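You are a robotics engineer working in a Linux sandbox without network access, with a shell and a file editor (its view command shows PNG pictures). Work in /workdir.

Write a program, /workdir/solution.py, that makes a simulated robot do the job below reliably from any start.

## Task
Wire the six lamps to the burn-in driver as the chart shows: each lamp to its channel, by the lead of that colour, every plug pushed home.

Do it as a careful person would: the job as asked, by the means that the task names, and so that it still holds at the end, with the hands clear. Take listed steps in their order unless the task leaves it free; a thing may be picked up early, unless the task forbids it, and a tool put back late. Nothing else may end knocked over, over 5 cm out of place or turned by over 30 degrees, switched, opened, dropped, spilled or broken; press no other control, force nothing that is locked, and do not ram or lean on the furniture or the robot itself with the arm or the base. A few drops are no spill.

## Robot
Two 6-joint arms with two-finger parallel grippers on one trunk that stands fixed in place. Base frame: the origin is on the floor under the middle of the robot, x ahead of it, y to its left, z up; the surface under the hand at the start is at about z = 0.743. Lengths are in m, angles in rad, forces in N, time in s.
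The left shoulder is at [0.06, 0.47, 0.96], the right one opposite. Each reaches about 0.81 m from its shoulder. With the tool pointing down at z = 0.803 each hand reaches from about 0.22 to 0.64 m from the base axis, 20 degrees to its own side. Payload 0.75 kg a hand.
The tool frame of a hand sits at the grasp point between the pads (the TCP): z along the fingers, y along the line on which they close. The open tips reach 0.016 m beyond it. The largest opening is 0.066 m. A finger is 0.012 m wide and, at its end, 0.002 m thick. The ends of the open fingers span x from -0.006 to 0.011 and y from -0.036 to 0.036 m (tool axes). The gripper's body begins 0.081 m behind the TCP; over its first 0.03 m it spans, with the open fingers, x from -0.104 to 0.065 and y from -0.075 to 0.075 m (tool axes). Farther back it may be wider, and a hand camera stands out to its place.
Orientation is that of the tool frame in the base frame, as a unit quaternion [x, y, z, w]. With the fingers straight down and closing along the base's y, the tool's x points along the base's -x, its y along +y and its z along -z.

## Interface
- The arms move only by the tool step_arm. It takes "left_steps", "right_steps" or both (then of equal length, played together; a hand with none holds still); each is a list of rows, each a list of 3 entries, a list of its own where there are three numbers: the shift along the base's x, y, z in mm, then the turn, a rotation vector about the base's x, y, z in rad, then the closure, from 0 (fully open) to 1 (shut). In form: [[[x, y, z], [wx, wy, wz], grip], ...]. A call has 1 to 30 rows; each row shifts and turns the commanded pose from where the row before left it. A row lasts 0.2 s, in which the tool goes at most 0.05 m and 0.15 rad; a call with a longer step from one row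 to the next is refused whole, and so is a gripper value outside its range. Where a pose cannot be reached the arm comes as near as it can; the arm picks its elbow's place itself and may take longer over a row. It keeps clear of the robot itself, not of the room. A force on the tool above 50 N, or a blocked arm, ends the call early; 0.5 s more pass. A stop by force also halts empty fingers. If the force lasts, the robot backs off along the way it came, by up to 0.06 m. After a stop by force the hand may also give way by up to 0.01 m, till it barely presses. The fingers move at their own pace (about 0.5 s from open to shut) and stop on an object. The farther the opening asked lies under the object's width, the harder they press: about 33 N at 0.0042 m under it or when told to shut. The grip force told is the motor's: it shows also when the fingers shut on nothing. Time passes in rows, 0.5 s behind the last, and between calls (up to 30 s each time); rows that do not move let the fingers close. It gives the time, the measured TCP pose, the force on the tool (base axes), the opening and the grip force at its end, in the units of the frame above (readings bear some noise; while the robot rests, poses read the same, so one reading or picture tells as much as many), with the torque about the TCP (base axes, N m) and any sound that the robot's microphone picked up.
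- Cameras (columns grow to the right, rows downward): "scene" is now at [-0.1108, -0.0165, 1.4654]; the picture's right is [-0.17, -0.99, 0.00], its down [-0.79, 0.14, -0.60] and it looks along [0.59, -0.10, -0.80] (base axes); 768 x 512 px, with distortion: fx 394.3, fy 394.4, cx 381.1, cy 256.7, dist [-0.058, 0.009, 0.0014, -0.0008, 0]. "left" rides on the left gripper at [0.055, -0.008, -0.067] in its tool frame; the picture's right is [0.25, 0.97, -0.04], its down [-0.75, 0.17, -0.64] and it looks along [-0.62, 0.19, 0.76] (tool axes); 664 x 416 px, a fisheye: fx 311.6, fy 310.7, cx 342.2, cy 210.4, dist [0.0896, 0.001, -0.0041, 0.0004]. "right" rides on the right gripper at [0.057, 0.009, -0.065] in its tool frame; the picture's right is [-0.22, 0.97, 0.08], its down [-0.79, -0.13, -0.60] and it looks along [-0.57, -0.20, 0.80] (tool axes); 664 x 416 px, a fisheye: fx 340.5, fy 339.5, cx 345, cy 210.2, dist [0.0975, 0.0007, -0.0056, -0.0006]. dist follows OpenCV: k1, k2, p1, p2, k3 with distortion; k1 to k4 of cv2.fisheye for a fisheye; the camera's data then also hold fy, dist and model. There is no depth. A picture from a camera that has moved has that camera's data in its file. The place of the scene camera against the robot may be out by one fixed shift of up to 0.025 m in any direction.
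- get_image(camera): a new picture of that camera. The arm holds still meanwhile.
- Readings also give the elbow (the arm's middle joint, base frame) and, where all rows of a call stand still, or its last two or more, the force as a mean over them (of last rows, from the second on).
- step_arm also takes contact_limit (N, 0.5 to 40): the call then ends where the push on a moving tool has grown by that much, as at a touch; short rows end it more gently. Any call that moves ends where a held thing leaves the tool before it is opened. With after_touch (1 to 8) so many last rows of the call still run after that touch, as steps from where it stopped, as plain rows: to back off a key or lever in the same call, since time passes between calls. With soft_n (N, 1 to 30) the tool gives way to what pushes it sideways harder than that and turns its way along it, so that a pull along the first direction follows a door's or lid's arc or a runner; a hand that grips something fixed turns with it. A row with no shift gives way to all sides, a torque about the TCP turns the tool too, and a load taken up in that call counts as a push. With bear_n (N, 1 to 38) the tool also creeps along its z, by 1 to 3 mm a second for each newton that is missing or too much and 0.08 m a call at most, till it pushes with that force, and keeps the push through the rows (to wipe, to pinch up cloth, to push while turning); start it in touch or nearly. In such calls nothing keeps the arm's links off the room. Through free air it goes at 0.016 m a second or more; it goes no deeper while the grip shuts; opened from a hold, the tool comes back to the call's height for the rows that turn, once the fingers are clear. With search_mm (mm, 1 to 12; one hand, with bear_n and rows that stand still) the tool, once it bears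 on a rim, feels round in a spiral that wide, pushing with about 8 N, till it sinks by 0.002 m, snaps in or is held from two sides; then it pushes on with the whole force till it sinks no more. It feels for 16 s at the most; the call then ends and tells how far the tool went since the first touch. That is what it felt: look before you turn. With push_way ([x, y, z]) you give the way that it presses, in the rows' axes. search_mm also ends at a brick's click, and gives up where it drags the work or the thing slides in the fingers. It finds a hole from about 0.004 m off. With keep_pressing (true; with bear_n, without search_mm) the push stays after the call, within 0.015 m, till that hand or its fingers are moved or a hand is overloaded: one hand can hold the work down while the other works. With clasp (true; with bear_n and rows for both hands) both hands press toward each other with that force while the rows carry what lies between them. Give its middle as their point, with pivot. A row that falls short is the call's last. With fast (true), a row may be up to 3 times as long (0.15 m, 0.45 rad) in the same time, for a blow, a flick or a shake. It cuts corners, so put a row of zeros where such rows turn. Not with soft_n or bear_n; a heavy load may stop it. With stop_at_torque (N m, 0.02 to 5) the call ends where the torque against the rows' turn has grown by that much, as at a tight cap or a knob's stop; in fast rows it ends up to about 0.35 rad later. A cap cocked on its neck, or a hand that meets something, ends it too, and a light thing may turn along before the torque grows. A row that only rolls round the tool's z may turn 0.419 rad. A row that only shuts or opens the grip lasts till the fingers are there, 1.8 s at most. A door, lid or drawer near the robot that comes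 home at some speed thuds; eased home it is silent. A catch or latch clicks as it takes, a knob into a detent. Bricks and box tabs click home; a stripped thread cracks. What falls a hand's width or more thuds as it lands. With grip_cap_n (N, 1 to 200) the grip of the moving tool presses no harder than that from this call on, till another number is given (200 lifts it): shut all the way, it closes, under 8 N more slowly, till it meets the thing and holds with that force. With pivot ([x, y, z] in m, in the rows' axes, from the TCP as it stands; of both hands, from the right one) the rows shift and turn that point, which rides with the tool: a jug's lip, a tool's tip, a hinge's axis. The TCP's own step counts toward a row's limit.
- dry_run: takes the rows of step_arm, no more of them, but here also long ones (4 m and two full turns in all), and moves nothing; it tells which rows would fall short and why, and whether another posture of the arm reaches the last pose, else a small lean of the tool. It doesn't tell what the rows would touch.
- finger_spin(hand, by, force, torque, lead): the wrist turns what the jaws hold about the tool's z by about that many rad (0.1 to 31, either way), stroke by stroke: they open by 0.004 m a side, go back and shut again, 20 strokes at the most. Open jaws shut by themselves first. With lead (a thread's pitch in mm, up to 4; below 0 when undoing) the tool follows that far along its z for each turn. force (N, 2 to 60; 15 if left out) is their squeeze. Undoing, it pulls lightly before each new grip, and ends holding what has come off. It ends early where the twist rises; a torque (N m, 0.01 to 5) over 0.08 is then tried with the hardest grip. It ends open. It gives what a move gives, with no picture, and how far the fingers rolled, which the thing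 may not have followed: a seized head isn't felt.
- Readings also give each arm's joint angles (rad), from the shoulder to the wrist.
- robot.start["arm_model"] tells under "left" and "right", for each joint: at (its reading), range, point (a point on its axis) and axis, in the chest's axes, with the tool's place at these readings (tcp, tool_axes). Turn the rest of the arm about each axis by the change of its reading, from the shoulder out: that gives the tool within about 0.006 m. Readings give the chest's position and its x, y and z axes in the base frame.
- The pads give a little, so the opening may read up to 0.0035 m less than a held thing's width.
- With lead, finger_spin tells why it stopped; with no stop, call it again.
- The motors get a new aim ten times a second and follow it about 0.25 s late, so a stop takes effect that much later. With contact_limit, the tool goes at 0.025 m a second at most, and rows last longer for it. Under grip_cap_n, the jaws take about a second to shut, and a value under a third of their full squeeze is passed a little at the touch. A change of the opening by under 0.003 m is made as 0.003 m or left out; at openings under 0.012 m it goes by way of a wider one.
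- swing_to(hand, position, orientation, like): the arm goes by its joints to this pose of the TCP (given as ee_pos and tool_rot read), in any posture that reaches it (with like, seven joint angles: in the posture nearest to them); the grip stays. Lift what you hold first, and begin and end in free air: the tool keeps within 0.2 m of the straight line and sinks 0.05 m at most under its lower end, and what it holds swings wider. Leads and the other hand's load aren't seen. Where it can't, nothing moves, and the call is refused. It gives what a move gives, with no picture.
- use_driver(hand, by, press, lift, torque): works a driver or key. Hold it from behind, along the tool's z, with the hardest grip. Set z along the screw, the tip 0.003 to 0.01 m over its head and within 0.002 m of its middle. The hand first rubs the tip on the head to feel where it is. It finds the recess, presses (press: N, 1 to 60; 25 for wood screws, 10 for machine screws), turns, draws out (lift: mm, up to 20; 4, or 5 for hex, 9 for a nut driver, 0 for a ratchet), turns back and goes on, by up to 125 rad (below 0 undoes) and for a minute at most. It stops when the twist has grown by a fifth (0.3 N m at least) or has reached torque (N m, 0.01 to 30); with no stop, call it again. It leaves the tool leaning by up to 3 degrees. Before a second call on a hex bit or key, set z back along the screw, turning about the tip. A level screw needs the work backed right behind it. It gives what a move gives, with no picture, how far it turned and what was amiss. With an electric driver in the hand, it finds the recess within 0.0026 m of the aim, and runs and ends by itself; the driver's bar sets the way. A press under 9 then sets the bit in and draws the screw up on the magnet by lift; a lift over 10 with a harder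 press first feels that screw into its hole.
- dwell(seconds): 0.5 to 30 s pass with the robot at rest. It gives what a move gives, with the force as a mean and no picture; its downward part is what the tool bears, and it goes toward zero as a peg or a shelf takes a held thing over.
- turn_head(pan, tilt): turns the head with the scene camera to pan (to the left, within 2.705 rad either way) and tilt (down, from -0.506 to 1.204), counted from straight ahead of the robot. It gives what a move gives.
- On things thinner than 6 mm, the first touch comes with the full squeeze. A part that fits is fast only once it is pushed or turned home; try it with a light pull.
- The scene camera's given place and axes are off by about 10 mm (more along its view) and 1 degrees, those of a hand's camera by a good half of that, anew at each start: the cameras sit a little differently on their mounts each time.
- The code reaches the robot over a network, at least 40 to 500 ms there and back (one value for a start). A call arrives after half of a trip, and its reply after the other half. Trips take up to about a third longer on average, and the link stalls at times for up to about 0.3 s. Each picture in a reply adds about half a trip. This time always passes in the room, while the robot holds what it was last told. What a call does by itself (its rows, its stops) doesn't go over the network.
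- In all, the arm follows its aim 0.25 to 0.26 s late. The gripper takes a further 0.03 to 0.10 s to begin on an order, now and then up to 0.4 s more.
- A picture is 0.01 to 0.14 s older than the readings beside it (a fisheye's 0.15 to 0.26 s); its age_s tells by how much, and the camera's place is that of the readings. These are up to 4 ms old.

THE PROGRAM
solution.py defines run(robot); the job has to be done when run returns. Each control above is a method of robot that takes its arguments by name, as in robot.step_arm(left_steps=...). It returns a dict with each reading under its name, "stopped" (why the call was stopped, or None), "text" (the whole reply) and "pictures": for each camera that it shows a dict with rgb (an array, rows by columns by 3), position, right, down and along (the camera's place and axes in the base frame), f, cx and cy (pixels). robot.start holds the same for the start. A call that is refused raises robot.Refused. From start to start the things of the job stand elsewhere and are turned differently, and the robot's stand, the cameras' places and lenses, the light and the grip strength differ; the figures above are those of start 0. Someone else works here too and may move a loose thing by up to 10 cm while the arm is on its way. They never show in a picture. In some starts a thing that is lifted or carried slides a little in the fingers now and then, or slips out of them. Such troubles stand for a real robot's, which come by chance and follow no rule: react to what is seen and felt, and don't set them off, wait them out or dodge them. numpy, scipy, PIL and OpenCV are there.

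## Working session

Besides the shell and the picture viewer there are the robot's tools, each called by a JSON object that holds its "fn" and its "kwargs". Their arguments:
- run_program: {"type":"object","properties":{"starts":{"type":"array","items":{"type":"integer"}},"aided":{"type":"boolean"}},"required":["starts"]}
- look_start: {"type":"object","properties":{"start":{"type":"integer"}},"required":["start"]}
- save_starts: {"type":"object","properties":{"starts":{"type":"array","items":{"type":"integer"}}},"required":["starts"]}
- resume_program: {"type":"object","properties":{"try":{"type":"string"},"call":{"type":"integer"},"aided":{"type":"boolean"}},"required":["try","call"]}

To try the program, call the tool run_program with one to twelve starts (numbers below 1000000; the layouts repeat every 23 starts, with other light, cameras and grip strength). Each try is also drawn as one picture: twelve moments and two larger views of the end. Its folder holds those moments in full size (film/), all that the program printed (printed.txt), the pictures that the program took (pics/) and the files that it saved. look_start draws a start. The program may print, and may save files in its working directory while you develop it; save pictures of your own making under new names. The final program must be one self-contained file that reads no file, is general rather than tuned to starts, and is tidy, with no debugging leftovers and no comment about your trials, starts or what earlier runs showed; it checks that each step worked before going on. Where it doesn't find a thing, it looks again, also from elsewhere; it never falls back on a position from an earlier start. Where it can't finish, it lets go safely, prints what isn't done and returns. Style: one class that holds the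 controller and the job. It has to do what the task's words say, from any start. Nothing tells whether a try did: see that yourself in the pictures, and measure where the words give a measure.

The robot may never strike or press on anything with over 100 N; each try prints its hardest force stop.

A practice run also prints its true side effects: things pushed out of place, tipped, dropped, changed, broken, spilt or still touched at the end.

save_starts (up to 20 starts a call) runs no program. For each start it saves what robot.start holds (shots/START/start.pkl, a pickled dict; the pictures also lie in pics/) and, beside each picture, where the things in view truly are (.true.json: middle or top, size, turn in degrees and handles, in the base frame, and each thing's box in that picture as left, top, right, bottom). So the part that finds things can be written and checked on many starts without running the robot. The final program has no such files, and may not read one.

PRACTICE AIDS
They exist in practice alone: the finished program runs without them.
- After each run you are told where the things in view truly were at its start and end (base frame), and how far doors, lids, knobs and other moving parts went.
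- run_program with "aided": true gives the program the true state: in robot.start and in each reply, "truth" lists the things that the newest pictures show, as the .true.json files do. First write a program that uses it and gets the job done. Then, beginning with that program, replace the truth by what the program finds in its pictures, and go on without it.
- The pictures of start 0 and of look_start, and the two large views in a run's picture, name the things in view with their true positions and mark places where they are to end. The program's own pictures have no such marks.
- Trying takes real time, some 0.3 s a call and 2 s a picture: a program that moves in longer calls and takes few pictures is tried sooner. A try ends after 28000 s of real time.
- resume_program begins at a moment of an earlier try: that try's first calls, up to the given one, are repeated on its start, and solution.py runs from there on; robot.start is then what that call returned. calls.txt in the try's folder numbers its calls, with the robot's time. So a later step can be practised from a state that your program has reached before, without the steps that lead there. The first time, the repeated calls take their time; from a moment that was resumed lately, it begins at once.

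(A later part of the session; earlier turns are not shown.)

View /workdir/runs/027_start247/film.png

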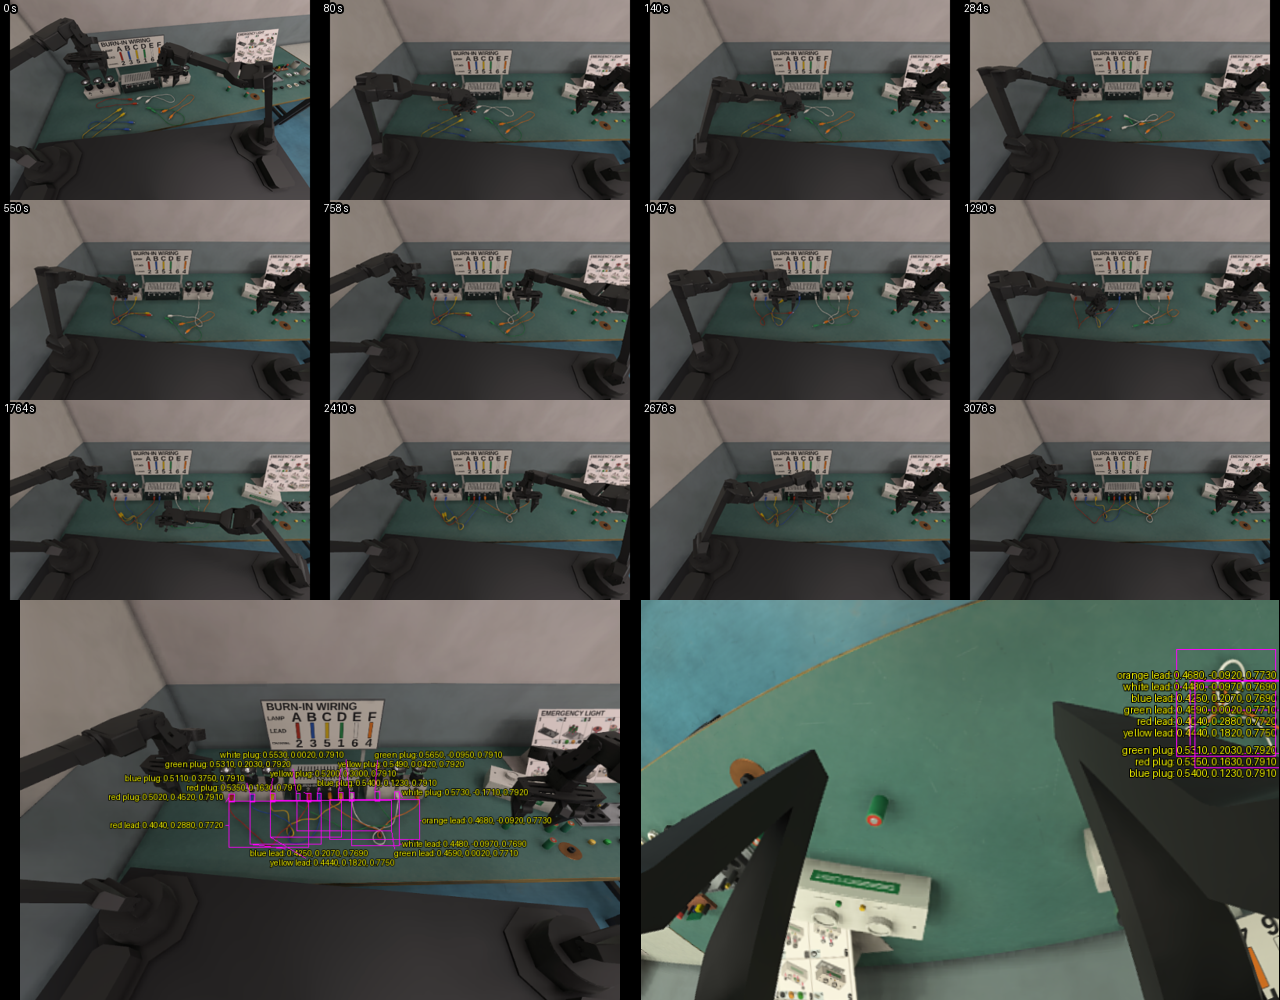

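```bash
cd /workdir && python3 - <<'E'
import cv2,glob,numpy as np
ims=[]
ys={237:-.03,238:.19,239:.1,240:.16,241:.02,242:.09,243:.135,244:.1,245:-.03,246:-.02,247:.1,248:0}
for s in range(237,249):
    f=sorted(glob.glob(f'runs/027_start{s}/film/*.png'))[-1]; im=cv2.imread(f)
    c=int(305-(ys[s]-.1)*330)
    im=cv2.resize(im[90:255,c-125:c+125],None,fx=2.2,fy=2.2,interpolation=cv2.INTER_CUBIC)
    im=np.uint8(255*(im/255)**0.7); cv2.putText(im,str(s),(5,22),0,.8,(255,255,255),2); ims.append(im)
cv2.imwrite('v/a.png',np.vstack([np.hstack(ims[i:i+3]) for i in range(0,12,3)]))
E
for s in 237 242; do ls runs/027_start$s/pics | grep png | tr '\n' ' '; echo; done
```

```text
000_left.png 000_right.png 000_scene.png 005_scene.png 009_right.png 011_right.png 013_right.png 016_right.png 018_right.png 021_right.png 024_right.png 027_right.png 032_left.png 035_left.png 037_left.png 039_left.png 042_left.png 044_left.png 047_left.png 050_left.png 053_left.png 055_left.png 058_left.png 062_right.png 064_right.png 067_right.png 072_left.png 074_left.png 080_left.png 084_left.png 086_left.png 105_left.png 108_left.png 110_left.png 112_left.png 116_right.png 118_right.png 121_right.png 123_right.png 126_right.png 132_right.png 135_right.png 137_right.png 140_left.png 143_left.png 145_left.png 149_right.png 151_right.png 155_right.png 159_right.png 161_right.png 179_right.png 181_right.png 183_right.png 185_right.png 189_left.png 191_left.png 193_left.png 196_left.png 198_left.png 203_left.png 206_left.png 209_left.png 227_left.png 229_left.png 231_left.png 234_left.png 237_right.png 239_right.png 241_right.png 243_right.png 246_right.png 250_right.png 253_right.png 255_right.png 271_right.png 273_right.png 276_right.png 278_right.png 281_left.png 283_left.png 285_left.png 289_right.png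 291_right.png 295_right.png 299_right.png 301_right.png 317_right.png 319_right.png 321_right.png 324_right.png 327_left.png 329_left.png 331_left.png 333_left.png 335_left.png 340_left.png 343_left.png 345_left.png 361_left.png 363_left.png 365_left.png 367_left.png 370_right.png 372_right.png 374_right.png 378_right.png 380_right.png 384_right.png 388_right.png 390_right.png 406_right.png 408_right.png 410_right.png 412_right.png 415_left.png 417_left.png 420_left.png 422_left.png 424_left.png 428_left.png 431_left.png 433_left.png 448_left.png 450_left.png 452_left.png 454_left.png 457_right.png 459_right.png 461_right.png 465_left.png 467_left.png 471_left.png 474_left.png 476_left.png 489_left.png 491_left.png 493_left.png 495_left.png 498_right.png 500_right.png 502_right.png 504_right.png 506_right.png 518_right.png 520_right.png 522_right.png 525_left.png 527_left.png 529_left.png 531_left.png 533_left.png 539_left.png 542_left.png 544_left.png 559_left.png 561_left.png 563_left.png 565_left.png 569_right.png 571_right.png 573_right.png 575_right.png 581_right.png 583_right.png 585_right.png 588_left.png 590_left.png 592_left.png 596_right.png 598_right.png 609_right.png 611_right.png 613_right.png 616_left.png 618_left.png 620_left.png 624_right.png 626_right.png 634_right.png 636_right.png 638_right.png 641_left.png 643_left.png 645_left.png 647_left.png 649_left.png 661_left.png 663_left.png 665_left.png 668_right.png 670_right.png 672_right.png 674_right.png 676_right.png 680_right.png 683_right.png 685_right.png 701_right.png 703_right.png 705_right.png 707_right.png 710_left.png 712_left.png 714_left.png 717_right.png 719_right.png 726_right.png 729_right.png 731_right.png 734_left.png 736_left.png 738_left.png 741_right.png 743_right.png 747_right.png 750_right.png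 752_right.png 769_right.png 771_right.png 773_right.png 775_right.png 777_right.png 779_right.png 781_right.png 783_right.png 785_right.png 788_left.png 790_left.png 792_left.png 794_left.png 
000_left.png 000_right.png 000_scene.png 005_scene.png 009_right.png 011_right.png 014_right.png 016_right.png 019_right.png 021_right.png 025_right.png 028_right.png 033_left.png 036_left.png 038_left.png 041_left.png 043_left.png 046_left.png 049_left.png 052_left.png 055_left.png 058_left.png 060_left.png 063_left.png 067_right.png 070_right.png 072_right.png 076_left.png 079_left.png 094_left.png 096_left.png 099_left.png 1000_right.png 1002_right.png 1005_left.png 1007_left.png 1017_left.png 1019_left.png 101_left.png 1021_left.png 1023_left.png 1026_right.png 1028_right.png 1030_right.png 1034_left.png 1036_left.png 1046_left.png 1048_left.png 1050_left.png 1052_left.png 1055_right.png 1057_right.png 1059_right.png 105_right.png 1062_left.png 1064_left.png 1074_left.png 1076_left.png 1078_left.png 107_right.png 1080_left.png 1083_right.png 1085_right.png 1087_right.png 1091_left.png 1093_left.png 1097_left.png 109_right.png 1100_left.png 1102_left.png 1117_left.png 1119_left.png 1121_left.png 1123_left.png 1125_left.png 1128_right.png 1130_right.png 1132_right.png 1135_left.png 1137_left.png 113_left.png 1156_left.png 1158_left.png 115_left.png 1160_left.png 1162_left.png 1164_left.png 1167_right.png 1169_right.png 1171_right.png 1174_left.png 1176_left.png 1190_left.png 1192_left.png 1194_left.png 1196_left.png 1198_left.png 1201_right.png 1203_right.png 1205_right.png 1210_left.png 1212_left.png 1216_left.png 1220_left.png 1222_left.png 1236_left.png 1238_left.png 1240_left.png 1242_left.png 1244_left.png 1246_left.png 1249_right.png 1251_right.png 1253_right.png 1274_left.png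 1276_left.png 1278_left.png 127_left.png 1280_left.png 1282_left.png 1285_right.png 1287_right.png 1289_right.png 1291_right.png 1293_right.png 1295_right.png 1298_left.png 1300_left.png 1302_left.png 1304_left.png 1306_left.png 1308_left.png 130_left.png 1310_left.png 1312_left.png 1315_right.png 1317_right.png 1319_right.png 1326_left.png 1328_left.png 132_left.png 1346_left.png 1348_left.png 134_left.png 1350_left.png 1352_left.png 1354_left.png 1356_left.png 1358_left.png 1360_left.png 1362_left.png 1365_right.png 1367_right.png 1369_right.png 1371_right.png 1373_right.png 1375_right.png 1378_left.png 1380_left.png 1382_left.png 1384_left.png 138_right.png 1403_left.png 1405_left.png 1407_left.png 1409_left.png 140_right.png 1411_left.png 1414_right.png 1416_right.png 1418_right.png 1427_left.png 1429_left.png 142_right.png 1438_left.png 1440_left.png 1442_left.png 1444_left.png 1446_left.png 1448_left.png 1450_left.png 1452_left.png 1454_left.png 1457_right.png 1459_right.png 145_right.png 1461_right.png 1463_right.png 1465_right.png 1467_right.png 1470_left.png 1472_left.png 1474_left.png 1476_left.png 1478_left.png 147_right.png 1480_left.png 1484_left.png 1487_left.png 1489_left.png 1498_left.png 1500_left.png 1503_left.png 1505_left.png 1507_left.png 1509_left.png 1512_right.png 1514_right.png 1516_right.png 1519_left.png 1521_left.png 1525_left.png 1528_left.png 1530_left.png 1539_left.png 1541_left.png 1543_left.png 1545_left.png 1547_left.png 1549_left.png 1552_right.png 1554_right.png 1556_right.png 1559_left.png 1561_left.png 1565_left.png 1568_left.png 1570_left.png 1580_left.png 1582_left.png 1584_left.png 1586_left.png 1588_left.png 1590_left.png 1593_right.png 1595_right.png 1597_right.png 1600_left.png 1602_left.png 1606_left.png 1609_left.png 1611_left.png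 1620_left.png 1622_left.png 1624_left.png 1626_left.png 1628_left.png 162_right.png 1630_left.png 1633_right.png 1635_right.png 1637_right.png 1640_left.png 1642_left.png 1646_left.png 1649_left.png 164_right.png 1651_left.png 1660_left.png 1663_left.png 1665_left.png 1667_left.png 1669_left.png 166_right.png 1671_left.png 1674_right.png 1676_right.png 1678_right.png 1680_right.png 1682_right.png 1684_right.png 1687_left.png 1689_left.png 1691_left.png 1693_left.png 1695_left.png 1697_left.png 1699_left.png 1701_left.png 1704_right.png 1706_right.png 1708_right.png 170_left.png 1711_left.png 1713_left.png 1717_left.png 1720_left.png 1722_left.png 172_left.png 1731_left.png 1733_left.png 1735_left.png 1737_left.png 1739_left.png 1741_left.png 1744_right.png 1746_right.png 1748_right.png 174_left.png 1750_right.png 1753_right.png 1755_right.png 1758_left.png 1760_left.png 1762_left.png 1764_left.png 1766_left.png 1768_left.png 176_left.png 1770_left.png 1772_left.png 1775_right.png 1777_right.png 1779_right.png 1786_left.png 1788_left.png 179_left.png 1803_left.png 1805_left.png 1807_left.png 1809_left.png 1811_left.png 1813_left.png 1815_left.png 1817_left.png 181_left.png 1820_right.png 1822_right.png 1824_right.png 1826_right.png 1828_right.png 1830_right.png 1833_left.png 1835_left.png 1837_left.png 1839_left.png 1841_left.png 1843_left.png 1845_left.png 1848_left.png 1851_right.png 1853_right.png 1855_right.png 1857_right.png 1859_right.png 185_left.png 1861_right.png 1864_left.png 1866_left.png 1868_left.png 1870_left.png 1872_left.png 1874_left.png 1879_left.png 1882_left.png 1884_left.png 188_left.png 1899_left.png 1901_left.png 1903_left.png 1905_left.png 1907_left.png 1909_left.png 1911_left.png 1913_left.png 1915_left.png 1917_left.png 191_left.png 1920_right.png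 1922_right.png 1924_right.png 207_left.png 209_left.png 211_left.png 214_left.png 216_left.png 219_right.png 221_right.png 223_right.png 226_right.png 228_right.png 232_right.png 235_right.png 237_right.png 253_right.png 256_right.png 258_right.png 260_right.png 263_left.png 265_left.png 267_left.png 270_left.png 272_left.png 274_left.png 278_left.png 281_left.png 284_left.png 299_left.png 302_left.png 304_left.png 306_left.png 308_left.png 311_right.png 313_right.png 315_right.png 318_right.png 324_right.png 326_right.png 328_right.png 331_left.png 333_left.png 336_left.png 338_left.png 341_right.png 347_right.png 349_right.png 352_right.png 355_left.png 357_left.png 359_left.png 361_left.png 364_left.png 366_left.png 371_left.png 375_left.png 377_left.png 392_left.png 394_left.png 396_left.png 398_left.png 400_left.png 403_right.png 405_right.png 407_right.png 410_right.png 416_right.png 418_right.png 420_right.png 423_left.png 425_left.png 427_left.png 429_left.png 433_right.png 435_right.png 439_right.png 442_right.png 444_right.png 459_right.png 461_right.png 463_right.png 465_right.png 468_left.png 470_left.png 472_left.png 474_left.png 477_left.png 480_left.png 484_left.png 488_left.png 490_left.png 507_left.png 509_left.png 511_left.png 513_left.png 515_left.png 518_right.png 520_right.png 522_right.png 524_right.png 526_right.png 540_right.png 542_right.png 544_right.png 547_left.png 549_left.png 551_left.png 553_left.png 556_left.png 558_left.png 568_left.png 570_left.png 572_left.png 574_left.png 577_right.png 579_right.png 581_right.png 583_right.png 586_right.png 590_right.png 593_right.png 595_right.png 610_right.png 612_right.png 614_right.png 616_right.png 620_left.png 622_left.png 624_left.png 626_left.png 629_right.png 631_right.png 635_right.png 638_right.png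 640_right.png 655_right.png 657_right.png 659_right.png 661_right.png 664_left.png 666_left.png 668_left.png 670_left.png 672_left.png 674_left.png 684_left.png 686_left.png 689_left.png 691_left.png 694_right.png 696_right.png 698_right.png 701_left.png 703_left.png 713_left.png 715_left.png 717_left.png 719_left.png 722_right.png 725_right.png 727_right.png 730_left.png 732_left.png 744_left.png 746_left.png 748_left.png 750_left.png 753_right.png 755_right.png 757_right.png 761_left.png 763_left.png 767_left.png 770_left.png 772_left.png 781_left.png 783_left.png 785_left.png 787_left.png 789_left.png 792_right.png 794_right.png 796_right.png 800_left.png 802_left.png 806_left.png 809_left.png 811_left.png 820_left.png 822_left.png 824_left.png 826_left.png 828_left.png 831_right.png 833_right.png 835_right.png 837_right.png 839_right.png 844_right.png 847_right.png 849_right.png 863_right.png 865_right.png 867_right.png 869_right.png 872_left.png 874_left.png 876_left.png 878_left.png 880_left.png 882_left.png 886_left.png 890_left.png 892_left.png 901_left.png 903_left.png 905_left.png 907_left.png 909_left.png 912_right.png 914_right.png 916_right.png 919_left.png 921_left.png 926_left.png 929_left.png 931_left.png 941_left.png 943_left.png 945_left.png 947_left.png 949_left.png 952_right.png 954_right.png 956_right.png 960_left.png 962_left.png 966_left.png 970_left.png 972_left.png 987_left.png 989_left.png 991_left.png 993_left.png 995_left.png 998_right.png 
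```

View /workdir/v/a.png

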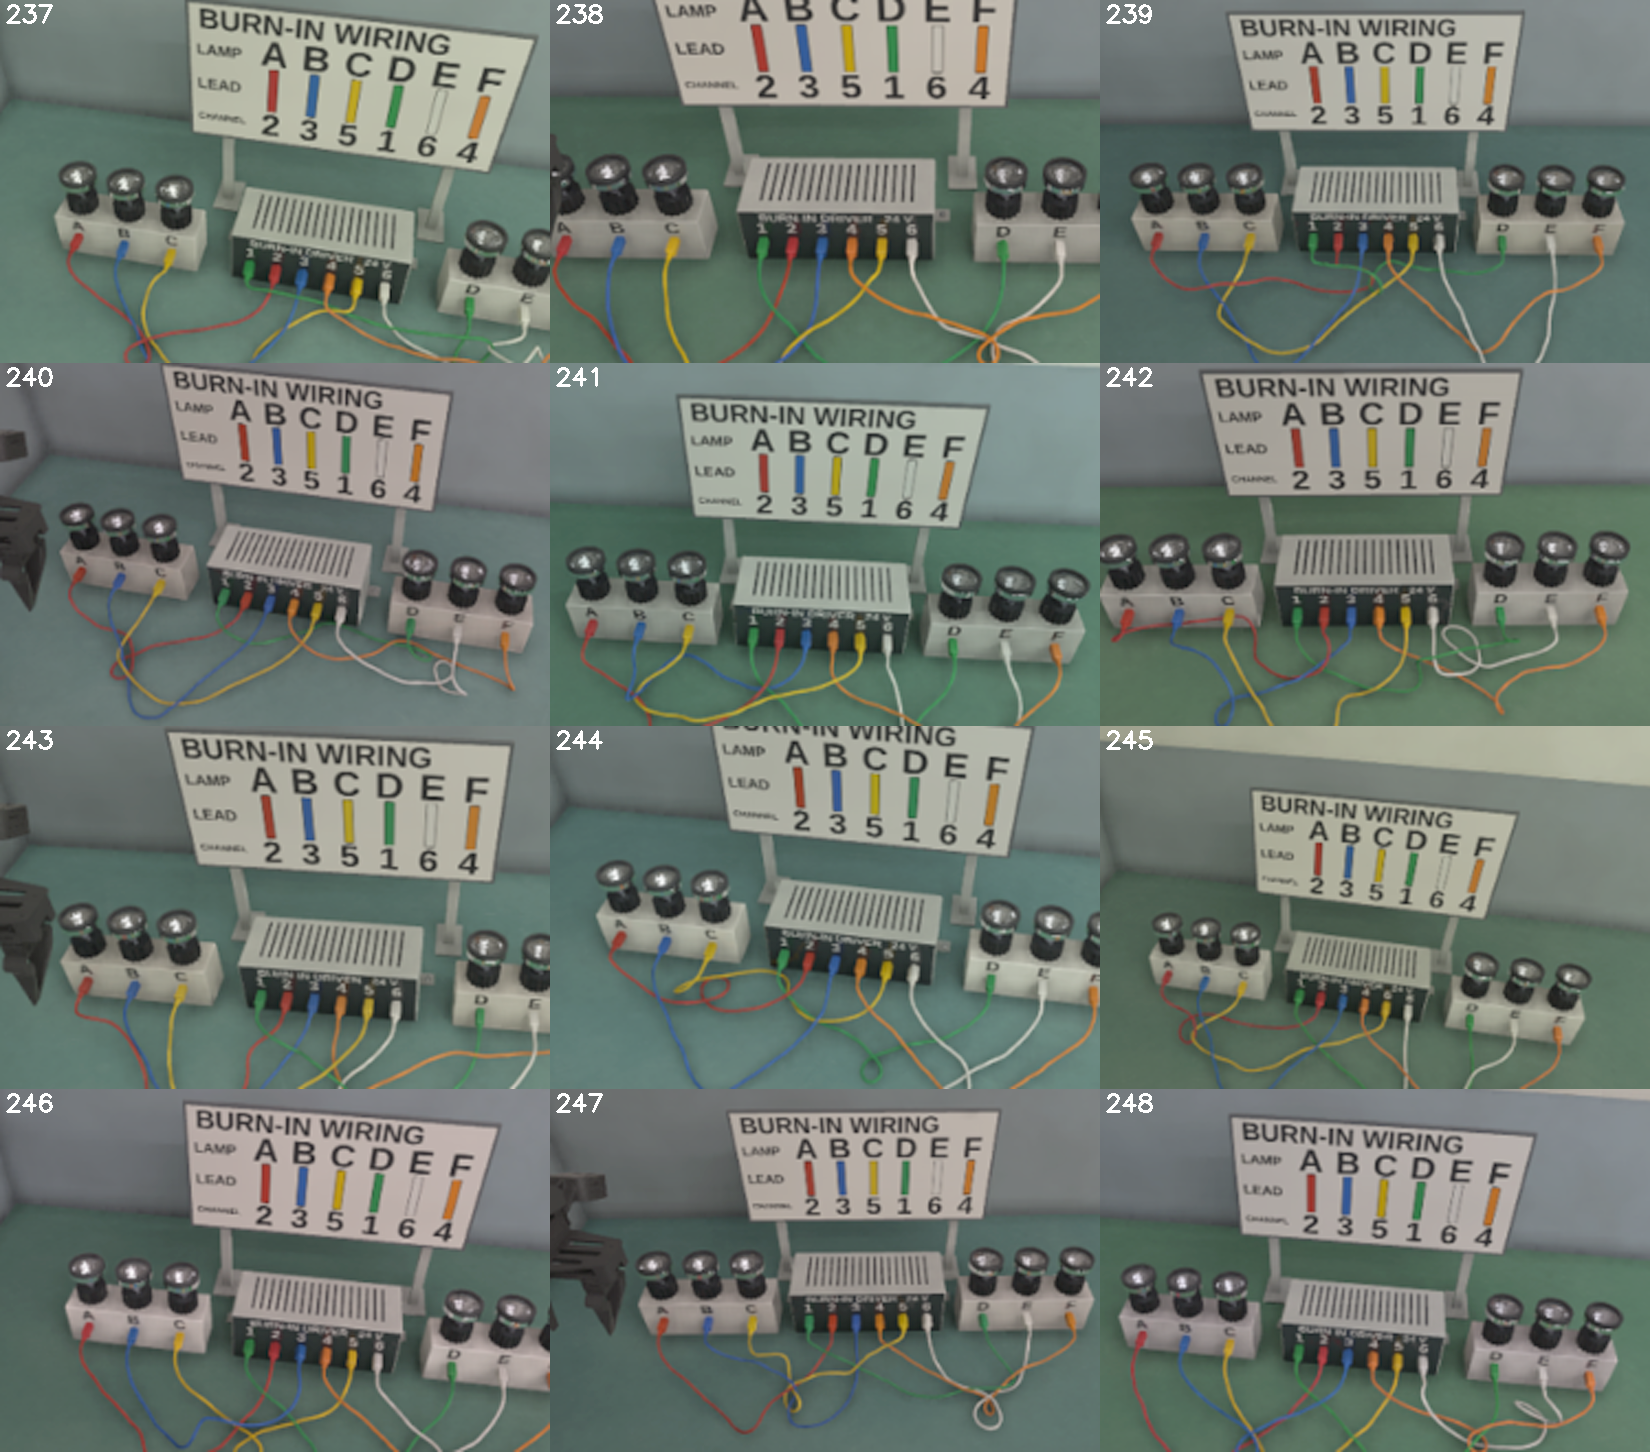

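{"fn": "run_program", "kwargs": {"starts": [249,250,251,252,253,254,255,256,257,258,259]}}

```text
start 249: the program ran to its end; ended at 2466 s after 1127 calls; force stops 2, the hardest at 50 N; side effects: none; picture: runs/028_start249/film.png
truly, at the start (base frame, m): red lead middle [0.448, 0.307, 0.738]; red plug middle [0.432, 0.173, 0.742], turned -179.0 degrees; red plug middle [0.479, 0.158, 0.742], turned 109.0 degrees; blue lead middle [0.303, 0.101, 0.738]; blue plug middle [0.358, 0.006, 0.742], turned -23.0 degrees; blue plug middle [0.463, 0.043, 0.742], turned 87.0 degrees; yellow lead middle [0.356, 0.263, 0.738]; yellow plug middle [0.308, 0.131, 0.742], turned 71.0 degrees; yellow plug middle [0.352, 0.115, 0.742], turned 104.0 degrees; green lead middle [0.309, -0.309, 0.738]; green plug middle [0.246, -0.164, 0.742], turned -66.0 degrees; green plug middle [0.387, -0.174, 0.742], turned -86.0 degrees; white lead middle [0.459, -0.224, 0.738]; white plug middle [0.429, -0.082, 0.742], turned 81.0 degrees; white plug middle [0.477, -0.08, 0.742], turned 103.0 degrees; orange lead middle [0.325, -0.227, 0.738]
truly, at the end (base frame, m): red lead middle [0.383, 0.215, 0.759]; red plug middle [0.472, 0.372, 0.778], turned 95.0 degrees; red plug middle [0.487, 0.082, 0.778], turned -7.0 degrees; blue lead middle [0.391, 0.163, 0.761]; blue plug middle [0.489, 0.042, 0.778], turned 92.0 degrees; blue plug middle [0.476, 0.296, 0.778], turned 134.0 degrees; yellow lead middle [0.361, 0.091, 0.75]; yellow plug middle [0.493, -0.038, 0.777], turned 93.0 degrees; yellow plug middle [0.479, 0.221, 0.777], turned 144.0 degrees; green lead middle [0.378, -0.045, 0.754]; green plug middle [0.485, 0.122, 0.778], turned 163.0 degrees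; green plug middle [0.501, -0.177, 0.777], turned 31.0 degrees; white lead middle [0.47, -0.218, 0.769]; white plug middle [0.505, -0.253, 0.777], turned 92.0 degrees; white plug middle [0.496, -0.079, 0.777], turned -91.0 degrees; orange lead middle [0.422, -0.165, 0.761]
All twelve plugs are home.

start 250: the program ran to its end; ended at 1662 s after 843 calls; force stops 0; side effects: none; picture: runs/028_start250/film.png
truly, at the start (base frame, m): red lead middle [0.48, 0.341, 0.735]; red plug middle [0.462, 0.258, 0.738], turned -104.0 degrees; red plug middle [0.465, 0.172, 0.738], turned 87.0 degrees; blue lead middle [0.376, 0.25, 0.735]; blue plug middle [0.336, 0.092, 0.738], turned 145.0 degrees; blue plug middle [0.39, 0.14, 0.738], turned -145.0 degrees; yellow lead middle [0.226, 0.31, 0.733]; yellow plug middle [0.255, 0.187, 0.738], turned -69.0 degrees; yellow plug middle [0.294, 0.181, 0.738], turned -135.0 degrees; green lead middle [0.42, -0.135, 0.735]; green plug middle [0.377, -0.019, 0.738], turned -124.0 degrees; green plug middle [0.411, 0.022, 0.738], turned 94.0 degrees; white lead middle [0.501, -0.183, 0.735]; white plug middle [0.49, -0.025, 0.738], turned 79.0 degrees; white plug middle [0.528, -0.064, 0.738], turned -29.0 degrees; orange lead middle [0.252, -0.134, 0.731]
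truly, at the end (base frame, m): red lead middle [0.478, 0.3, 0.752]; red plug middle [0.525, 0.446, 0.772], turned 21.0 degrees; red plug middle [0.543, 0.158, 0.771], turned 99.0 degrees; blue lead middle [0.413, 0.243, 0.747]; blue plug middle [0.545, 0.121, 0.771], turned 97.0 degrees; blue plug middle [0.529, 0.377, 0.771], turned 173.0 degrees; yellow lead middle [0.418, 0.176, 0.75]; yellow plug middle [0.549, 0.047, 0.771], turned 94.0 degrees; yellow plug middle [0.533, 0.307, 0.771], turned 25.0 degrees; green lead middle [0.431, 0.039, 0.748]; green plug middle [0.541, 0.195, 0.771], turned -75.0 degrees; green plug middle [0.557, -0.103, 0.771], turned 90.0 degrees; white lead middle [0.441, -0.08, 0.748]; white plug middle [0.561, -0.172, 0.771], turned -13.0 degrees; white plug middle [0.552, 0.01, 0.771], turned 93.0 degrees; orange lead middle [0.449, -0.086, 0.752]
All twelve plugs are home.

start 251: the program ran to its end; ended at 4127 s after 2049 calls; force stops 4, the hardest at 50 N; side effects: none; picture: runs/028_start251/film.png
truly, at the start (base frame, m): red lead middle [0.433, 0.263, 0.736]; red plug middle [0.382, 0.12, 0.739], turned 120.0 degrees; red plug middle [0.428, 0.13, 0.739], turned -62.0 degrees; blue lead middle [0.361, 0.266, 0.737]; blue plug middle [0.322, 0.174, 0.739], turned 8.0 degrees; blue plug middle [0.358, 0.11, 0.739], turned -95.0 degrees; yellow lead middle [0.408, 0.427, 0.735]; yellow plug middle [0.41, 0.28, 0.739], turned 116.0 degrees; yellow plug middle [0.455, 0.296, 0.739], turned -144.0 degrees; green lead middle [0.473, 0.056, 0.738]; green plug middle [0.504, 0.191, 0.74], turned -66.0 degrees; green plug middle [0.512, 0.113, 0.739], turned -89.0 degrees; white lead middle [0.531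, -0.164, 0.736]; white plug middle [0.518, -0.044, 0.739], turned -61.0 degrees; white plug middle [0.524, -0.016, 0.739], turned 140.0 degrees; orange lead middle [0.276, -0.113, 0.735]
truly, at the end (base frame, m): red lead middle [0.457, 0.352, 0.755]; red plug middle [0.54, 0.205, 0.773], turned 168.0 degrees; red plug middle [0.514, 0.493, 0.773], turned 31.0 degrees; blue lead middle [0.432, 0.289, 0.751]; blue plug middle [0.521, 0.422, 0.773], turned 97.0 degrees; blue plug middle [0.544, 0.167, 0.772], turned 163.0 degrees; yellow lead middle [0.47, 0.268, 0.766]; yellow plug middle [0.527, 0.35, 0.773], turned -123.0 degrees; yellow plug middle [0.551, 0.091, 0.772], turned -83.0 degrees; green lead middle [0.47, 0.096, 0.76]; green plug middle [0.562, -0.055, 0.772], turned 89.0 degrees; green plug middle [0.537, 0.242, 0.773], turned -142.0 degrees; white lead middle [0.495, 0.004, 0.754]; white plug middle [0.554, 0.053, 0.773], turned 93.0 degrees; white plug middle [0.569, -0.126, 0.773], turned -86.0 degrees; orange lead middle [0.493, -0.038, 0.752]
All twelve plugs are home.

start 252: the program ran to its end; ended at 2462 s after 1215 calls; force stops 1, the hardest at 50 N; side effects: none; picture: runs/028_start252/film.png
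truly, at the start (base frame, m): red lead middle [0.477, 0.394, 0.739]; red plug middle [0.435, 0.279, 0.742], turned -86.0 degrees; red plug middle [0.437, 0.244, 0.742], turned -163.0 degrees; blue lead middle [0.253, 0.306, 0.739]; blue plug middle [0.313, 0.165, 0.742], turned 108.0 degrees; blue plug middle [0.314, 0.194, 0.742], turned -63.0 degrees; yellow lead middle [0.322, 0.473, 0.739]; yellow plug middle [0.335, 0.316, 0.742], turned 61.0 degrees; yellow plug middle [0.393, 0.365, 0.742], turned -55.0 degrees; green lead middle [0.326, -0.113, 0.74]; green plug middle [0.372, -0.01, 0.742], turned -48.0 degrees; green plug middle [0.356, 0.04, 0.742], turned 120.0 degrees; white lead middle [0.493, 0.008, 0.739]; white plug middle [0.421, 0.13, 0.742], turned 108.0 degrees; white plug middle [0.442, 0.137, 0.742], turned -105.0 degrees; orange lead middle [0.296, -0.115, 0.74]
truly, at the end (base frame, m): red lead middle [0.466, 0.378, 0.766]; red plug middle [0.515, 0.523, 0.777], turned 75.0 degrees; red plug middle [0.526, 0.234, 0.777], turned 112.0 degrees; blue lead middle [0.417, 0.32, 0.756]; blue plug middle [0.518, 0.45, 0.776], turned 125.0 degrees; blue plug middle [0.526, 0.196, 0.776], turned -36.0 degrees; yellow lead middle [0.435, 0.189, 0.754]; yellow plug middle [0.529, 0.118, 0.775], turned -155.0 degrees; yellow plug middle [0.52, 0.378, 0.776], turned -103.0 degrees; green lead middle [0.495, 0.102, 0.763]; green plug middle [0.534, -0.027, 0.776], turned -86.0 degrees; green plug middle [0.524, 0.272, 0.776], turned 0.0 degrees; white lead middle [0.411, 0.016, 0.751]; white plug middle [0.531, 0.08, 0.776], turned -85.0 degrees; white plug middle [0.536, -0.098, 0.776], turned 93.0 degrees; orange lead middle [0.462, 0.014, 0.759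]
All twelve plugs are home.

start 253: the program ran to its end; ended at 1518 s after 757 calls; force stops 0; side effects: none; picture: runs/028_start253/film.png
truly, at the start (base frame, m): red lead middle [0.46, 0.192, 0.747]; red plug middle [0.453, 0.044, 0.75], turned 129.0 degrees; red plug middle [0.514, 0.094, 0.75], turned -123.0 degrees; blue lead middle [0.354, 0.136, 0.746]; blue plug middle [0.286, 0.007, 0.75], turned 61.0 degrees; blue plug middle [0.332, -0.008, 0.75], turned 74.0 degrees; yellow lead middle [0.35, 0.259, 0.747]; yellow plug middle [0.291, 0.136, 0.75], turned -119.0 degrees; yellow plug middle [0.427, 0.116, 0.75], turned -46.0 degrees; green lead middle [0.421, -0.218, 0.746]; green plug middle [0.428, -0.091, 0.75], turned -134.0 degrees; green plug middle [0.466, -0.071, 0.75], turned 71.0 degrees; white lead middle [0.492, -0.36, 0.746]; white plug middle [0.479, -0.231, 0.75], turned -47.0 degrees; white plug middle [0.522, -0.209, 0.75], turned 120.0 degrees; orange lead middle [0.251, -0.258, 0.746]
truly, at the end (base frame, m): red lead middle [0.489, 0.16, 0.77]; red plug middle [0.534, 0.325, 0.785], turned -149.0 degrees; red plug middle [0.528, 0.036, 0.785], turned 89.0 degrees; blue lead middle [0.427, 0.099, 0.762]; blue plug middle [0.527, -0.004, 0.784], turned 90.0 degrees; blue plug middle [0.532, 0.25, 0.785], turned -99.0 degrees; yellow lead middle [0.409, 0.045, 0.763]; yellow plug middle [0.526, -0.083, 0.785], turned -91.0 degrees; yellow plug middle [0.531, 0.177, 0.784], turned -141.0 degrees; green lead middle [0.432, -0.074, 0.764]; green plug middle [0.523, -0.224, 0.785], turned -71.0 degrees; green plug middle [0.529, 0.075, 0.785], turned -91.0 degrees; white lead middle [0.412, -0.23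, 0.768]; white plug middle [0.521, -0.299, 0.785], turned 84.0 degrees; white plug middle [0.525, -0.123, 0.784], turned 28.0 degrees; orange lead middle [0.411, -0.205, 0.764]
All twelve plugs are home.

start 254: the program ran to its end; ended at 1366 s after 695 calls; force stops 0; side effects: none; picture: runs/028_start254/film.png
truly, at the start (base frame, m): red lead middle [0.482, 0.202, 0.748]; red plug middle [0.409, 0.058, 0.752], turned 59.0 degrees; red plug middle [0.543, 0.063, 0.752], turned 33.0 degrees; blue lead middle [0.288, 0.382, 0.749]; blue plug middle [0.28, 0.237, 0.752], turned 95.0 degrees; blue plug middle [0.312, 0.242, 0.752], turned -68.0 degrees; yellow lead middle [0.356, 0.347, 0.748]; yellow plug middle [0.359, 0.199, 0.752], turned 74.0 degrees; yellow plug middle [0.375, 0.209, 0.752], turned 93.0 degrees; green lead middle [0.271, 0.025, 0.748]; green plug middle [0.29, 0.163, 0.752], turned 1.0 degrees; green plug middle [0.346, 0.152, 0.752], turned -104.0 degrees; white lead middle [0.51, -0.147, 0.749]; white plug middle [0.434, -0.035, 0.752], turned -120.0 degrees; white plug middle [0.496, 0.009, 0.752], turned 59.0 degrees; orange lead middle [0.364, -0.286, 0.748]
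truly, at the end (base frame, m): red lead middle [0.425, 0.286, 0.764]; red plug middle [0.549, 0.142, 0.789], turned 91.0 degrees; red plug middle [0.544, 0.432, 0.789], turned 177.0 degrees; blue lead middle [0.42, 0.226, 0.767]; blue plug middle [0.549, 0.101, 0.789], turned 87.0 degrees; blue plug middle [0.545, 0.355, 0.789], turned -72.0 degrees; yellow lead middle [0.442, 0.146, 0.767]; yellow plug middle [0.547, 0.278, 0.789], turned -94.0 degrees; yellow plug middle [0.551, 0.019, 0.789], turned 90.0 degrees; green lead middle [0.496, 0.0, 0.771]; green plug middle [0.553, -0.118, 0.789], turned 107.0 degrees; green plug middle [0.548, 0.183, 0.789], turned -61.0 degrees; white lead middle [0.448, -0.125, 0.763]; white plug middle [0.555, -0.195, 0.789], turned -56.0 degrees; white plug middle [0.552, -0.023, 0.789], turned 91.0 degrees; orange lead middle [0.465, -0.108, 0.772]
All twelve plugs are home.

start 255: the program ran to its end; ended at 1974 s after 975 calls; force stops 0; side effects: none; picture: runs/028_start255/film.png
truly, at the start (base frame, m): red lead middle [0.475, 0.244, 0.753]; red plug middle [0.449, 0.088, 0.756], turned 169.0 degrees; red plug middle [0.51, 0.127, 0.756], turned 97.0 degrees; blue lead middle [0.316, 0.228, 0.753]; blue plug middle [0.225, 0.118, 0.756], turned -88.0 degrees; blue plug middle [0.381, 0.065, 0.756], turned 127.0 degrees; yellow lead middle [0.435, 0.466, 0.753]; yellow plug middle [0.322, 0.369, 0.756], turned -152.0 degrees; yellow plug middle [0.44, 0.311, 0.756], turned 91.0 degrees; green lead middle [0.41, -0.206, 0.753]; green plug middle [0.406, -0.082, 0.756], turned -136.0 degrees; green plug middle [0.433, -0.049, 0.756], turned 73.0 degrees; white lead middle [0.488, -0.176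, 0.753]; white plug middle [0.506, -0.044, 0.756], turned -11.0 degrees; white plug middle [0.537, -0.032, 0.756], turned 55.0 degrees; orange lead middle [0.296, -0.146, 0.753]
truly, at the end (base frame, m): red lead middle [0.429, 0.318, 0.782]; red plug middle [0.492, 0.476, 0.793], turned 107.0 degrees; red plug middle [0.527, 0.188, 0.793], turned -68.0 degrees; blue lead middle [0.405, 0.251, 0.771]; blue plug middle [0.532, 0.147, 0.794], turned 36.0 degrees; blue plug middle [0.502, 0.399, 0.793], turned -149.0 degrees; yellow lead middle [0.415, 0.189, 0.771]; yellow plug middle [0.541, 0.065, 0.793], turned 93.0 degrees; yellow plug middle [0.511, 0.323, 0.793], turned 153.0 degrees; green lead middle [0.429, 0.052, 0.769]; green plug middle [0.522, 0.228, 0.793], turned -28.0 degrees; green plug middle [0.558, -0.07, 0.793], turned 97.0 degrees; white lead middle [0.446, -0.01, 0.771]; white plug middle [0.567, -0.146, 0.793], turned -86.0 degrees; white plug middle [0.546, 0.024, 0.793], turned 98.0 degrees; orange lead middle [0.445, -0.072, 0.771]
All twelve plugs are home.

start 256: the program ran to its end; ended at 1818 s after 885 calls; force stops 1, the hardest at 50 N; side effects: none; picture: runs/028_start256/film.png
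truly, at the start (base frame, m): red lead middle [0.426, 0.172, 0.744]; red plug middle [0.416, 0.005, 0.748], turned 80.0 degrees; red plug middle [0.467, 0.079, 0.748], turned -126.0 degrees; blue lead middle [0.269, 0.134, 0.745]; blue plug middle [0.282, 0.005, 0.748], turned 18.0 degrees; blue plug middle [0.253, -0.015, 0.748], turned -37.0 degrees; yellow lead middle [0.381, 0.32, 0.744]; yellow plug middle [0.336, 0.197, 0.748], turned -131.0 degrees; yellow plug middle [0.36, 0.171, 0.748], turned 76.0 degrees; green lead middle [0.372, -0.307, 0.744]; green plug middle [0.384, -0.167, 0.748], turned -123.0 degrees; green plug middle [0.403, -0.168, 0.748], turned 102.0 degrees; white lead middle [0.471, -0.23, 0.745]; white plug middle [0.485, -0.081, 0.748], turned -94.0 degrees; white plug middle [0.469, -0.1, 0.748], turned 97.0 degrees; orange lead middle [0.299, -0.275, 0.744]
truly, at the end (base frame, m): red lead middle [0.441, 0.231, 0.759]; red plug middle [0.545, 0.057, 0.783], turned 84.0 degrees; red plug middle [0.56, 0.346, 0.783], turned -9.0 degrees; blue lead middle [0.445, 0.152, 0.762]; blue plug middle [0.556, 0.273, 0.783], turned -53.0 degrees; blue plug middle [0.543, 0.018, 0.783], turned 84.0 degrees; yellow lead middle [0.441, 0.092, 0.762]; yellow plug middle [0.552, 0.201, 0.782], turned 148.0 degrees; yellow plug middle [0.539, -0.059, 0.782], turned -98.0 degrees; green lead middle [0.42, -0.055, 0.76]; green plug middle [0.547, 0.096, 0.783], turned -96.0 degrees; green plug middle [0.53, -0.203, 0.783], turned -160.0 degrees; white lead middle [0.414, -0.182, 0.757]; white plug middle [0.527, -0.276, 0.782], turned 23.0 degrees; white plug middle [0.537, -0.098, 0.782], turned 87.0 degrees; orange lead middle [0.444, -0.181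, 0.763]
All twelve plugs are home.

start 257: the program ran to its end; ended at 2098 s after 957 calls; force stops 0; side effects: none; picture: runs/028_start257/film.png
truly, at the start (base frame, m): red lead middle [0.461, 0.223, 0.744]; red plug middle [0.46, 0.113, 0.748], turned -159.0 degrees; red plug middle [0.448, 0.064, 0.748], turned -3.0 degrees; blue lead middle [0.226, 0.258, 0.745]; blue plug middle [0.201, 0.119, 0.748], turned -76.0 degrees; blue plug middle [0.262, 0.154, 0.748], turned -51.0 degrees; yellow lead middle [0.366, 0.25, 0.744]; yellow plug middle [0.314, 0.143, 0.748], turned -112.0 degrees; yellow plug middle [0.417, 0.082, 0.748], turned 112.0 degrees; green lead middle [0.303, -0.082, 0.744]; green plug middle [0.277, 0.098, 0.748], turned 129.0 degrees; green plug middle [0.402, -0.015, 0.748], turned -126.0 degrees; white lead middle [0.481, -0.133, 0.745]; white plug middle [0.495, -0.011, 0.748], turned -150.0 degrees; white plug middle [0.469, 0.02, 0.748], turned 162.0 degrees; orange lead middle [0.216, -0.138, 0.744]
truly, at the end (base frame, m): red lead middle [0.378, 0.304, 0.759]; red plug middle [0.504, 0.177, 0.782], turned 130.0 degrees; red plug middle [0.491, 0.466, 0.782], turned -124.0 degrees; blue lead middle [0.374, 0.259, 0.762]; blue plug middle [0.505, 0.138, 0.783], turned 8.0 degrees; blue plug middle [0.494, 0.393, 0.782], turned 56.0 degrees; yellow lead middle [0.377, 0.189, 0.759]; yellow plug middle [0.509, 0.06, 0.782], turned 92.0 degrees; yellow plug middle [0.497, 0.32, 0.782], turned 127.0 degrees; green lead middle [0.39, 0.058, 0.76]; green plug middle [0.502, 0.216, 0.783], turned -160.0 degrees; green plug middle [0.515, -0.083, 0.782], turned 92.0 degrees; white lead middle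 [0.381, -0.079, 0.758]; white plug middle [0.511, 0.021, 0.782], turned 92.0 degrees; white plug middle [0.518, -0.156, 0.782], turned -100.0 degrees; orange lead middle [0.401, -0.071, 0.764]
All twelve plugs are home.

start 258: the program ran to its end; ended at 1525 s after 800 calls; force stops 0; side effects: none; picture: runs/028_start258/film.png
truly, at the start (base frame, m): red lead middle [0.497, 0.267, 0.746]; red plug middle [0.474, 0.117, 0.75], turned 68.0 degrees; red plug middle [0.496, 0.136, 0.75], turned -81.0 degrees; blue lead middle [0.24, 0.412, 0.746]; blue plug middle [0.236, 0.273, 0.75], turned 96.0 degrees; blue plug middle [0.279, 0.27, 0.75], turned 134.0 degrees; yellow lead middle [0.393, 0.372, 0.746]; yellow plug middle [0.323, 0.249, 0.75], turned -75.0 degrees; yellow plug middle [0.387, 0.224, 0.75], turned 93.0 degrees; green lead middle [0.369, -0.023, 0.747]; green plug middle [0.31, 0.1, 0.75], turned 59.0 degrees; green plug middle [0.398, 0.126, 0.75], turned -144.0 degrees; white lead middle [0.377, -0.162, 0.746]; white plug middle [0.465, -0.069, 0.75], turned -109.0 degrees; white plug middle [0.503, -0.073, 0.75], turned 32.0 degrees; orange lead middle [0.259, -0.064, 0.746]
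truly, at the end (base frame, m): red lead middle [0.44, 0.293, 0.761]; red plug middle [0.541, 0.431, 0.783], turned 118.0 degrees; red plug middle [0.524, 0.143, 0.783], turned 60.0 degrees; blue lead middle [0.404, 0.243, 0.762]; blue plug middle [0.521, 0.106, 0.782], turned 170.0 degrees; blue plug middle [0.537, 0.361, 0.783], turned 153.0 degrees; yellow lead middle [0.4, 0.168, 0.759]; yellow plug middle [0.516, 0.031, 0.783], turned 86.0 degrees; yellow plug middle [0.532, 0.291, 0.782], turned 153.0 degrees; green lead middle [0.435, 0.007, 0.772]; green plug middle [0.506, -0.117, 0.784], turned 139.0 degrees; green plug middle [0.526, 0.18, 0.783], turned -26.0 degrees; white lead middle [0.394, -0.088, 0.758]; white plug middle [0.501, -0.187, 0.782], turned 61.0 degrees; white plug middle [0.514, -0.006, 0.783], turned 86.0 degrees; orange lead middle [0.395, -0.087, 0.764]
All twelve plugs are home.

start 259: the program ran to its end; ended at 1426 s after 730 calls; force stops 0; side effects: none; picture: runs/028_start259/film.png
truly, at the start (base frame, m): red lead middle [0.413, 0.212, 0.752]; red plug middle [0.323, 0.09, 0.755], turned 31.0 degrees; red plug middle [0.437, 0.062, 0.755], turned 47.0 degrees; blue lead middle [0.286, 0.198, 0.752]; blue plug middle [0.274, 0.065, 0.755], turned -85.0 degrees; blue plug middle [0.294, 0.05, 0.755], turned 89.0 degrees; yellow lead middle [0.421, 0.274, 0.752]; yellow plug middle [0.325, 0.163, 0.755], turned 175.0 degrees; yellow plug middle [0.455, 0.113, 0.755], turned 153.0 degrees; green lead middle [0.349, -0.267, 0.752]; green plug middle [0.384, -0.127, 0.755], turned 62.0 degrees; green plug middle [0.428, -0.146, 0.755], turned 71.0 degrees; white lead middle [0.45, -0.108,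 0.753]; white plug middle [0.423, 0.037, 0.755], turned 78.0 degrees; white plug middle [0.471, 0.027, 0.755], turned 114.0 degrees; orange lead middle [0.319, -0.193, 0.754]
truly, at the end (base frame, m): red lead middle [0.442, 0.236, 0.766]; red plug middle [0.539, 0.09, 0.788], turned 91.0 degrees; red plug middle [0.573, 0.377, 0.789], turned -98.0 degrees; blue lead middle [0.424, 0.195, 0.769]; blue plug middle [0.535, 0.052, 0.789], turned 84.0 degrees; blue plug middle [0.564, 0.306, 0.789], turned 12.0 degrees; yellow lead middle [0.44, 0.16, 0.765]; yellow plug middle [0.525, -0.023, 0.789], turned 83.0 degrees; yellow plug middle [0.556, 0.236, 0.789], turned 84.0 degrees; green lead middle [0.434, -0.031, 0.769]; green plug middle [0.507, -0.169, 0.788], turned -7.0 degrees; green plug middle [0.544, 0.128, 0.789], turned 83.0 degrees; white lead middle [0.424, -0.114, 0.767]; white plug middle [0.499, -0.239, 0.789], turned -96.0 degrees; white plug middle [0.521, -0.062, 0.789], turned 83.0 degrees; orange lead middle [0.431, -0.13, 0.77]
All twelve plugs are home.
```

```bash
cd /workdir && cmp solution.py runs/028_start249/solution.py && echo same && python3 - <<'E'
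import cv2,glob,numpy as np
T={249:[(.472,.372),(.476,.296),(.479,.221),(.485,.122),(.487,.082),(.489,.042),(.493,-.038),(.496,-.079),(.501,-.177),(.505,-.253)],
250:[(.525,.446),(.529,.377),(.533,.307),(.541,.195),(.543,.158),(.545,.121),(.549,.047),(.552,.01),(.557,-.103),(.561,-.172)],
251:[(.514,.493),(.521,.422),(.527,.35),(.537,.242),(.54,.205),(.544,.167),(.551,.091),(.554,.053),(.562,-.055),(.569,-.126)],
252:[(.515,.523),(.518,.45),(.52,.378),(.524,.272),(.526,.234),(.526,.196),(.529,.118),(.531,.08),(.534,-.027),(.536,-.098)],
253:[(.534,.325),(.532,.25),(.531,.177),(.529,.075),(.528,.036),(.527,-.004),(.526,-.083),(.525,-.123),(.523,-.224),(.521,-.299)],
254:[(.544,.432),(.545,.355),(.547,.278),(.548,.183),(.549,.142),(.549,.101),(.551,.019),(.552,-.023),(.553,-.118),(.555,-.195)],
255:[(.492,.476),(.502,.399),(.511,.323),(.522,.228),(.527,.188),(.532,.147),(.541,.065),(.546,.024),(.558,-.07),(.567,-.146)],
256:[(.56,.346),(.556,.273),(.552,.201),(.547,.096),(.545,.057),(.543,.018),(.539,-.059),(.537,-.098),(.53,-.203),(.527,-.276)],
257:[(.491,.466),(.494,.393),(.497,.32),(.502,.216),(.504,.177),(.505,.138),(.509,.06),(.511,.021),(.515,-.083),(.518,-.156)],
258:[(.541,.431),(.537,.361),(.532,.291),(.526,.18),(.524,.143),(.521,.106),(.516,.031),(.514,-.006),(.506,-.117),(.501,-.187)],
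259:[(.573,.377),(.564,.306),(.556,.236),(.544,.128),(.539,.09),(.535,.052),(.525,-.023),(.521,-.062),(.507,-.169),(.499,-.239)]}
for s,P in T.items():
    P=np.array(P); r=P[:,0]-np.polyval(np.polyfit(P[:,1],P[:,0],1),P[:,1])
    print(s,bool((np.diff(P[:,1])<0).all()),'off line mm %.1f'%(np.abs(r).max()*1e3))
ims=[]
for s in [237,238,243,246]+list(range(249,260)):
    f=sorted(glob.glob(f'runs/02[78]_start{s}/film/*.png'))[-1]; im=cv2.imread(f)[75:295,130:510]
    im=np.uint8(255*(cv2.resize(im,None,fx=1.25,fy=1.25,interpolation=cv2.INTER_CUBIC)/255)**0.7); cv2.putText(im,str(s),(5,22),0,.8,(255,255,255),2); ims.append(im)
cv2.imwrite('v/a.png',np.vstack([np.hstack(ims[i:i+3]) for i in range(0,15,3)]))
E
```

```text
same
249 True off line mm 0.7
250 True off line mm 0.9
251 True off line mm 1.0
252 True off line mm 0.8
253 True off line mm 0.4
254 True off line mm 0.6
255 True off line mm 0.6
256 True off line mm 0.9
257 True off line mm 0.5
258 True off line mm 0.9
259 True off line mm 0.8
```

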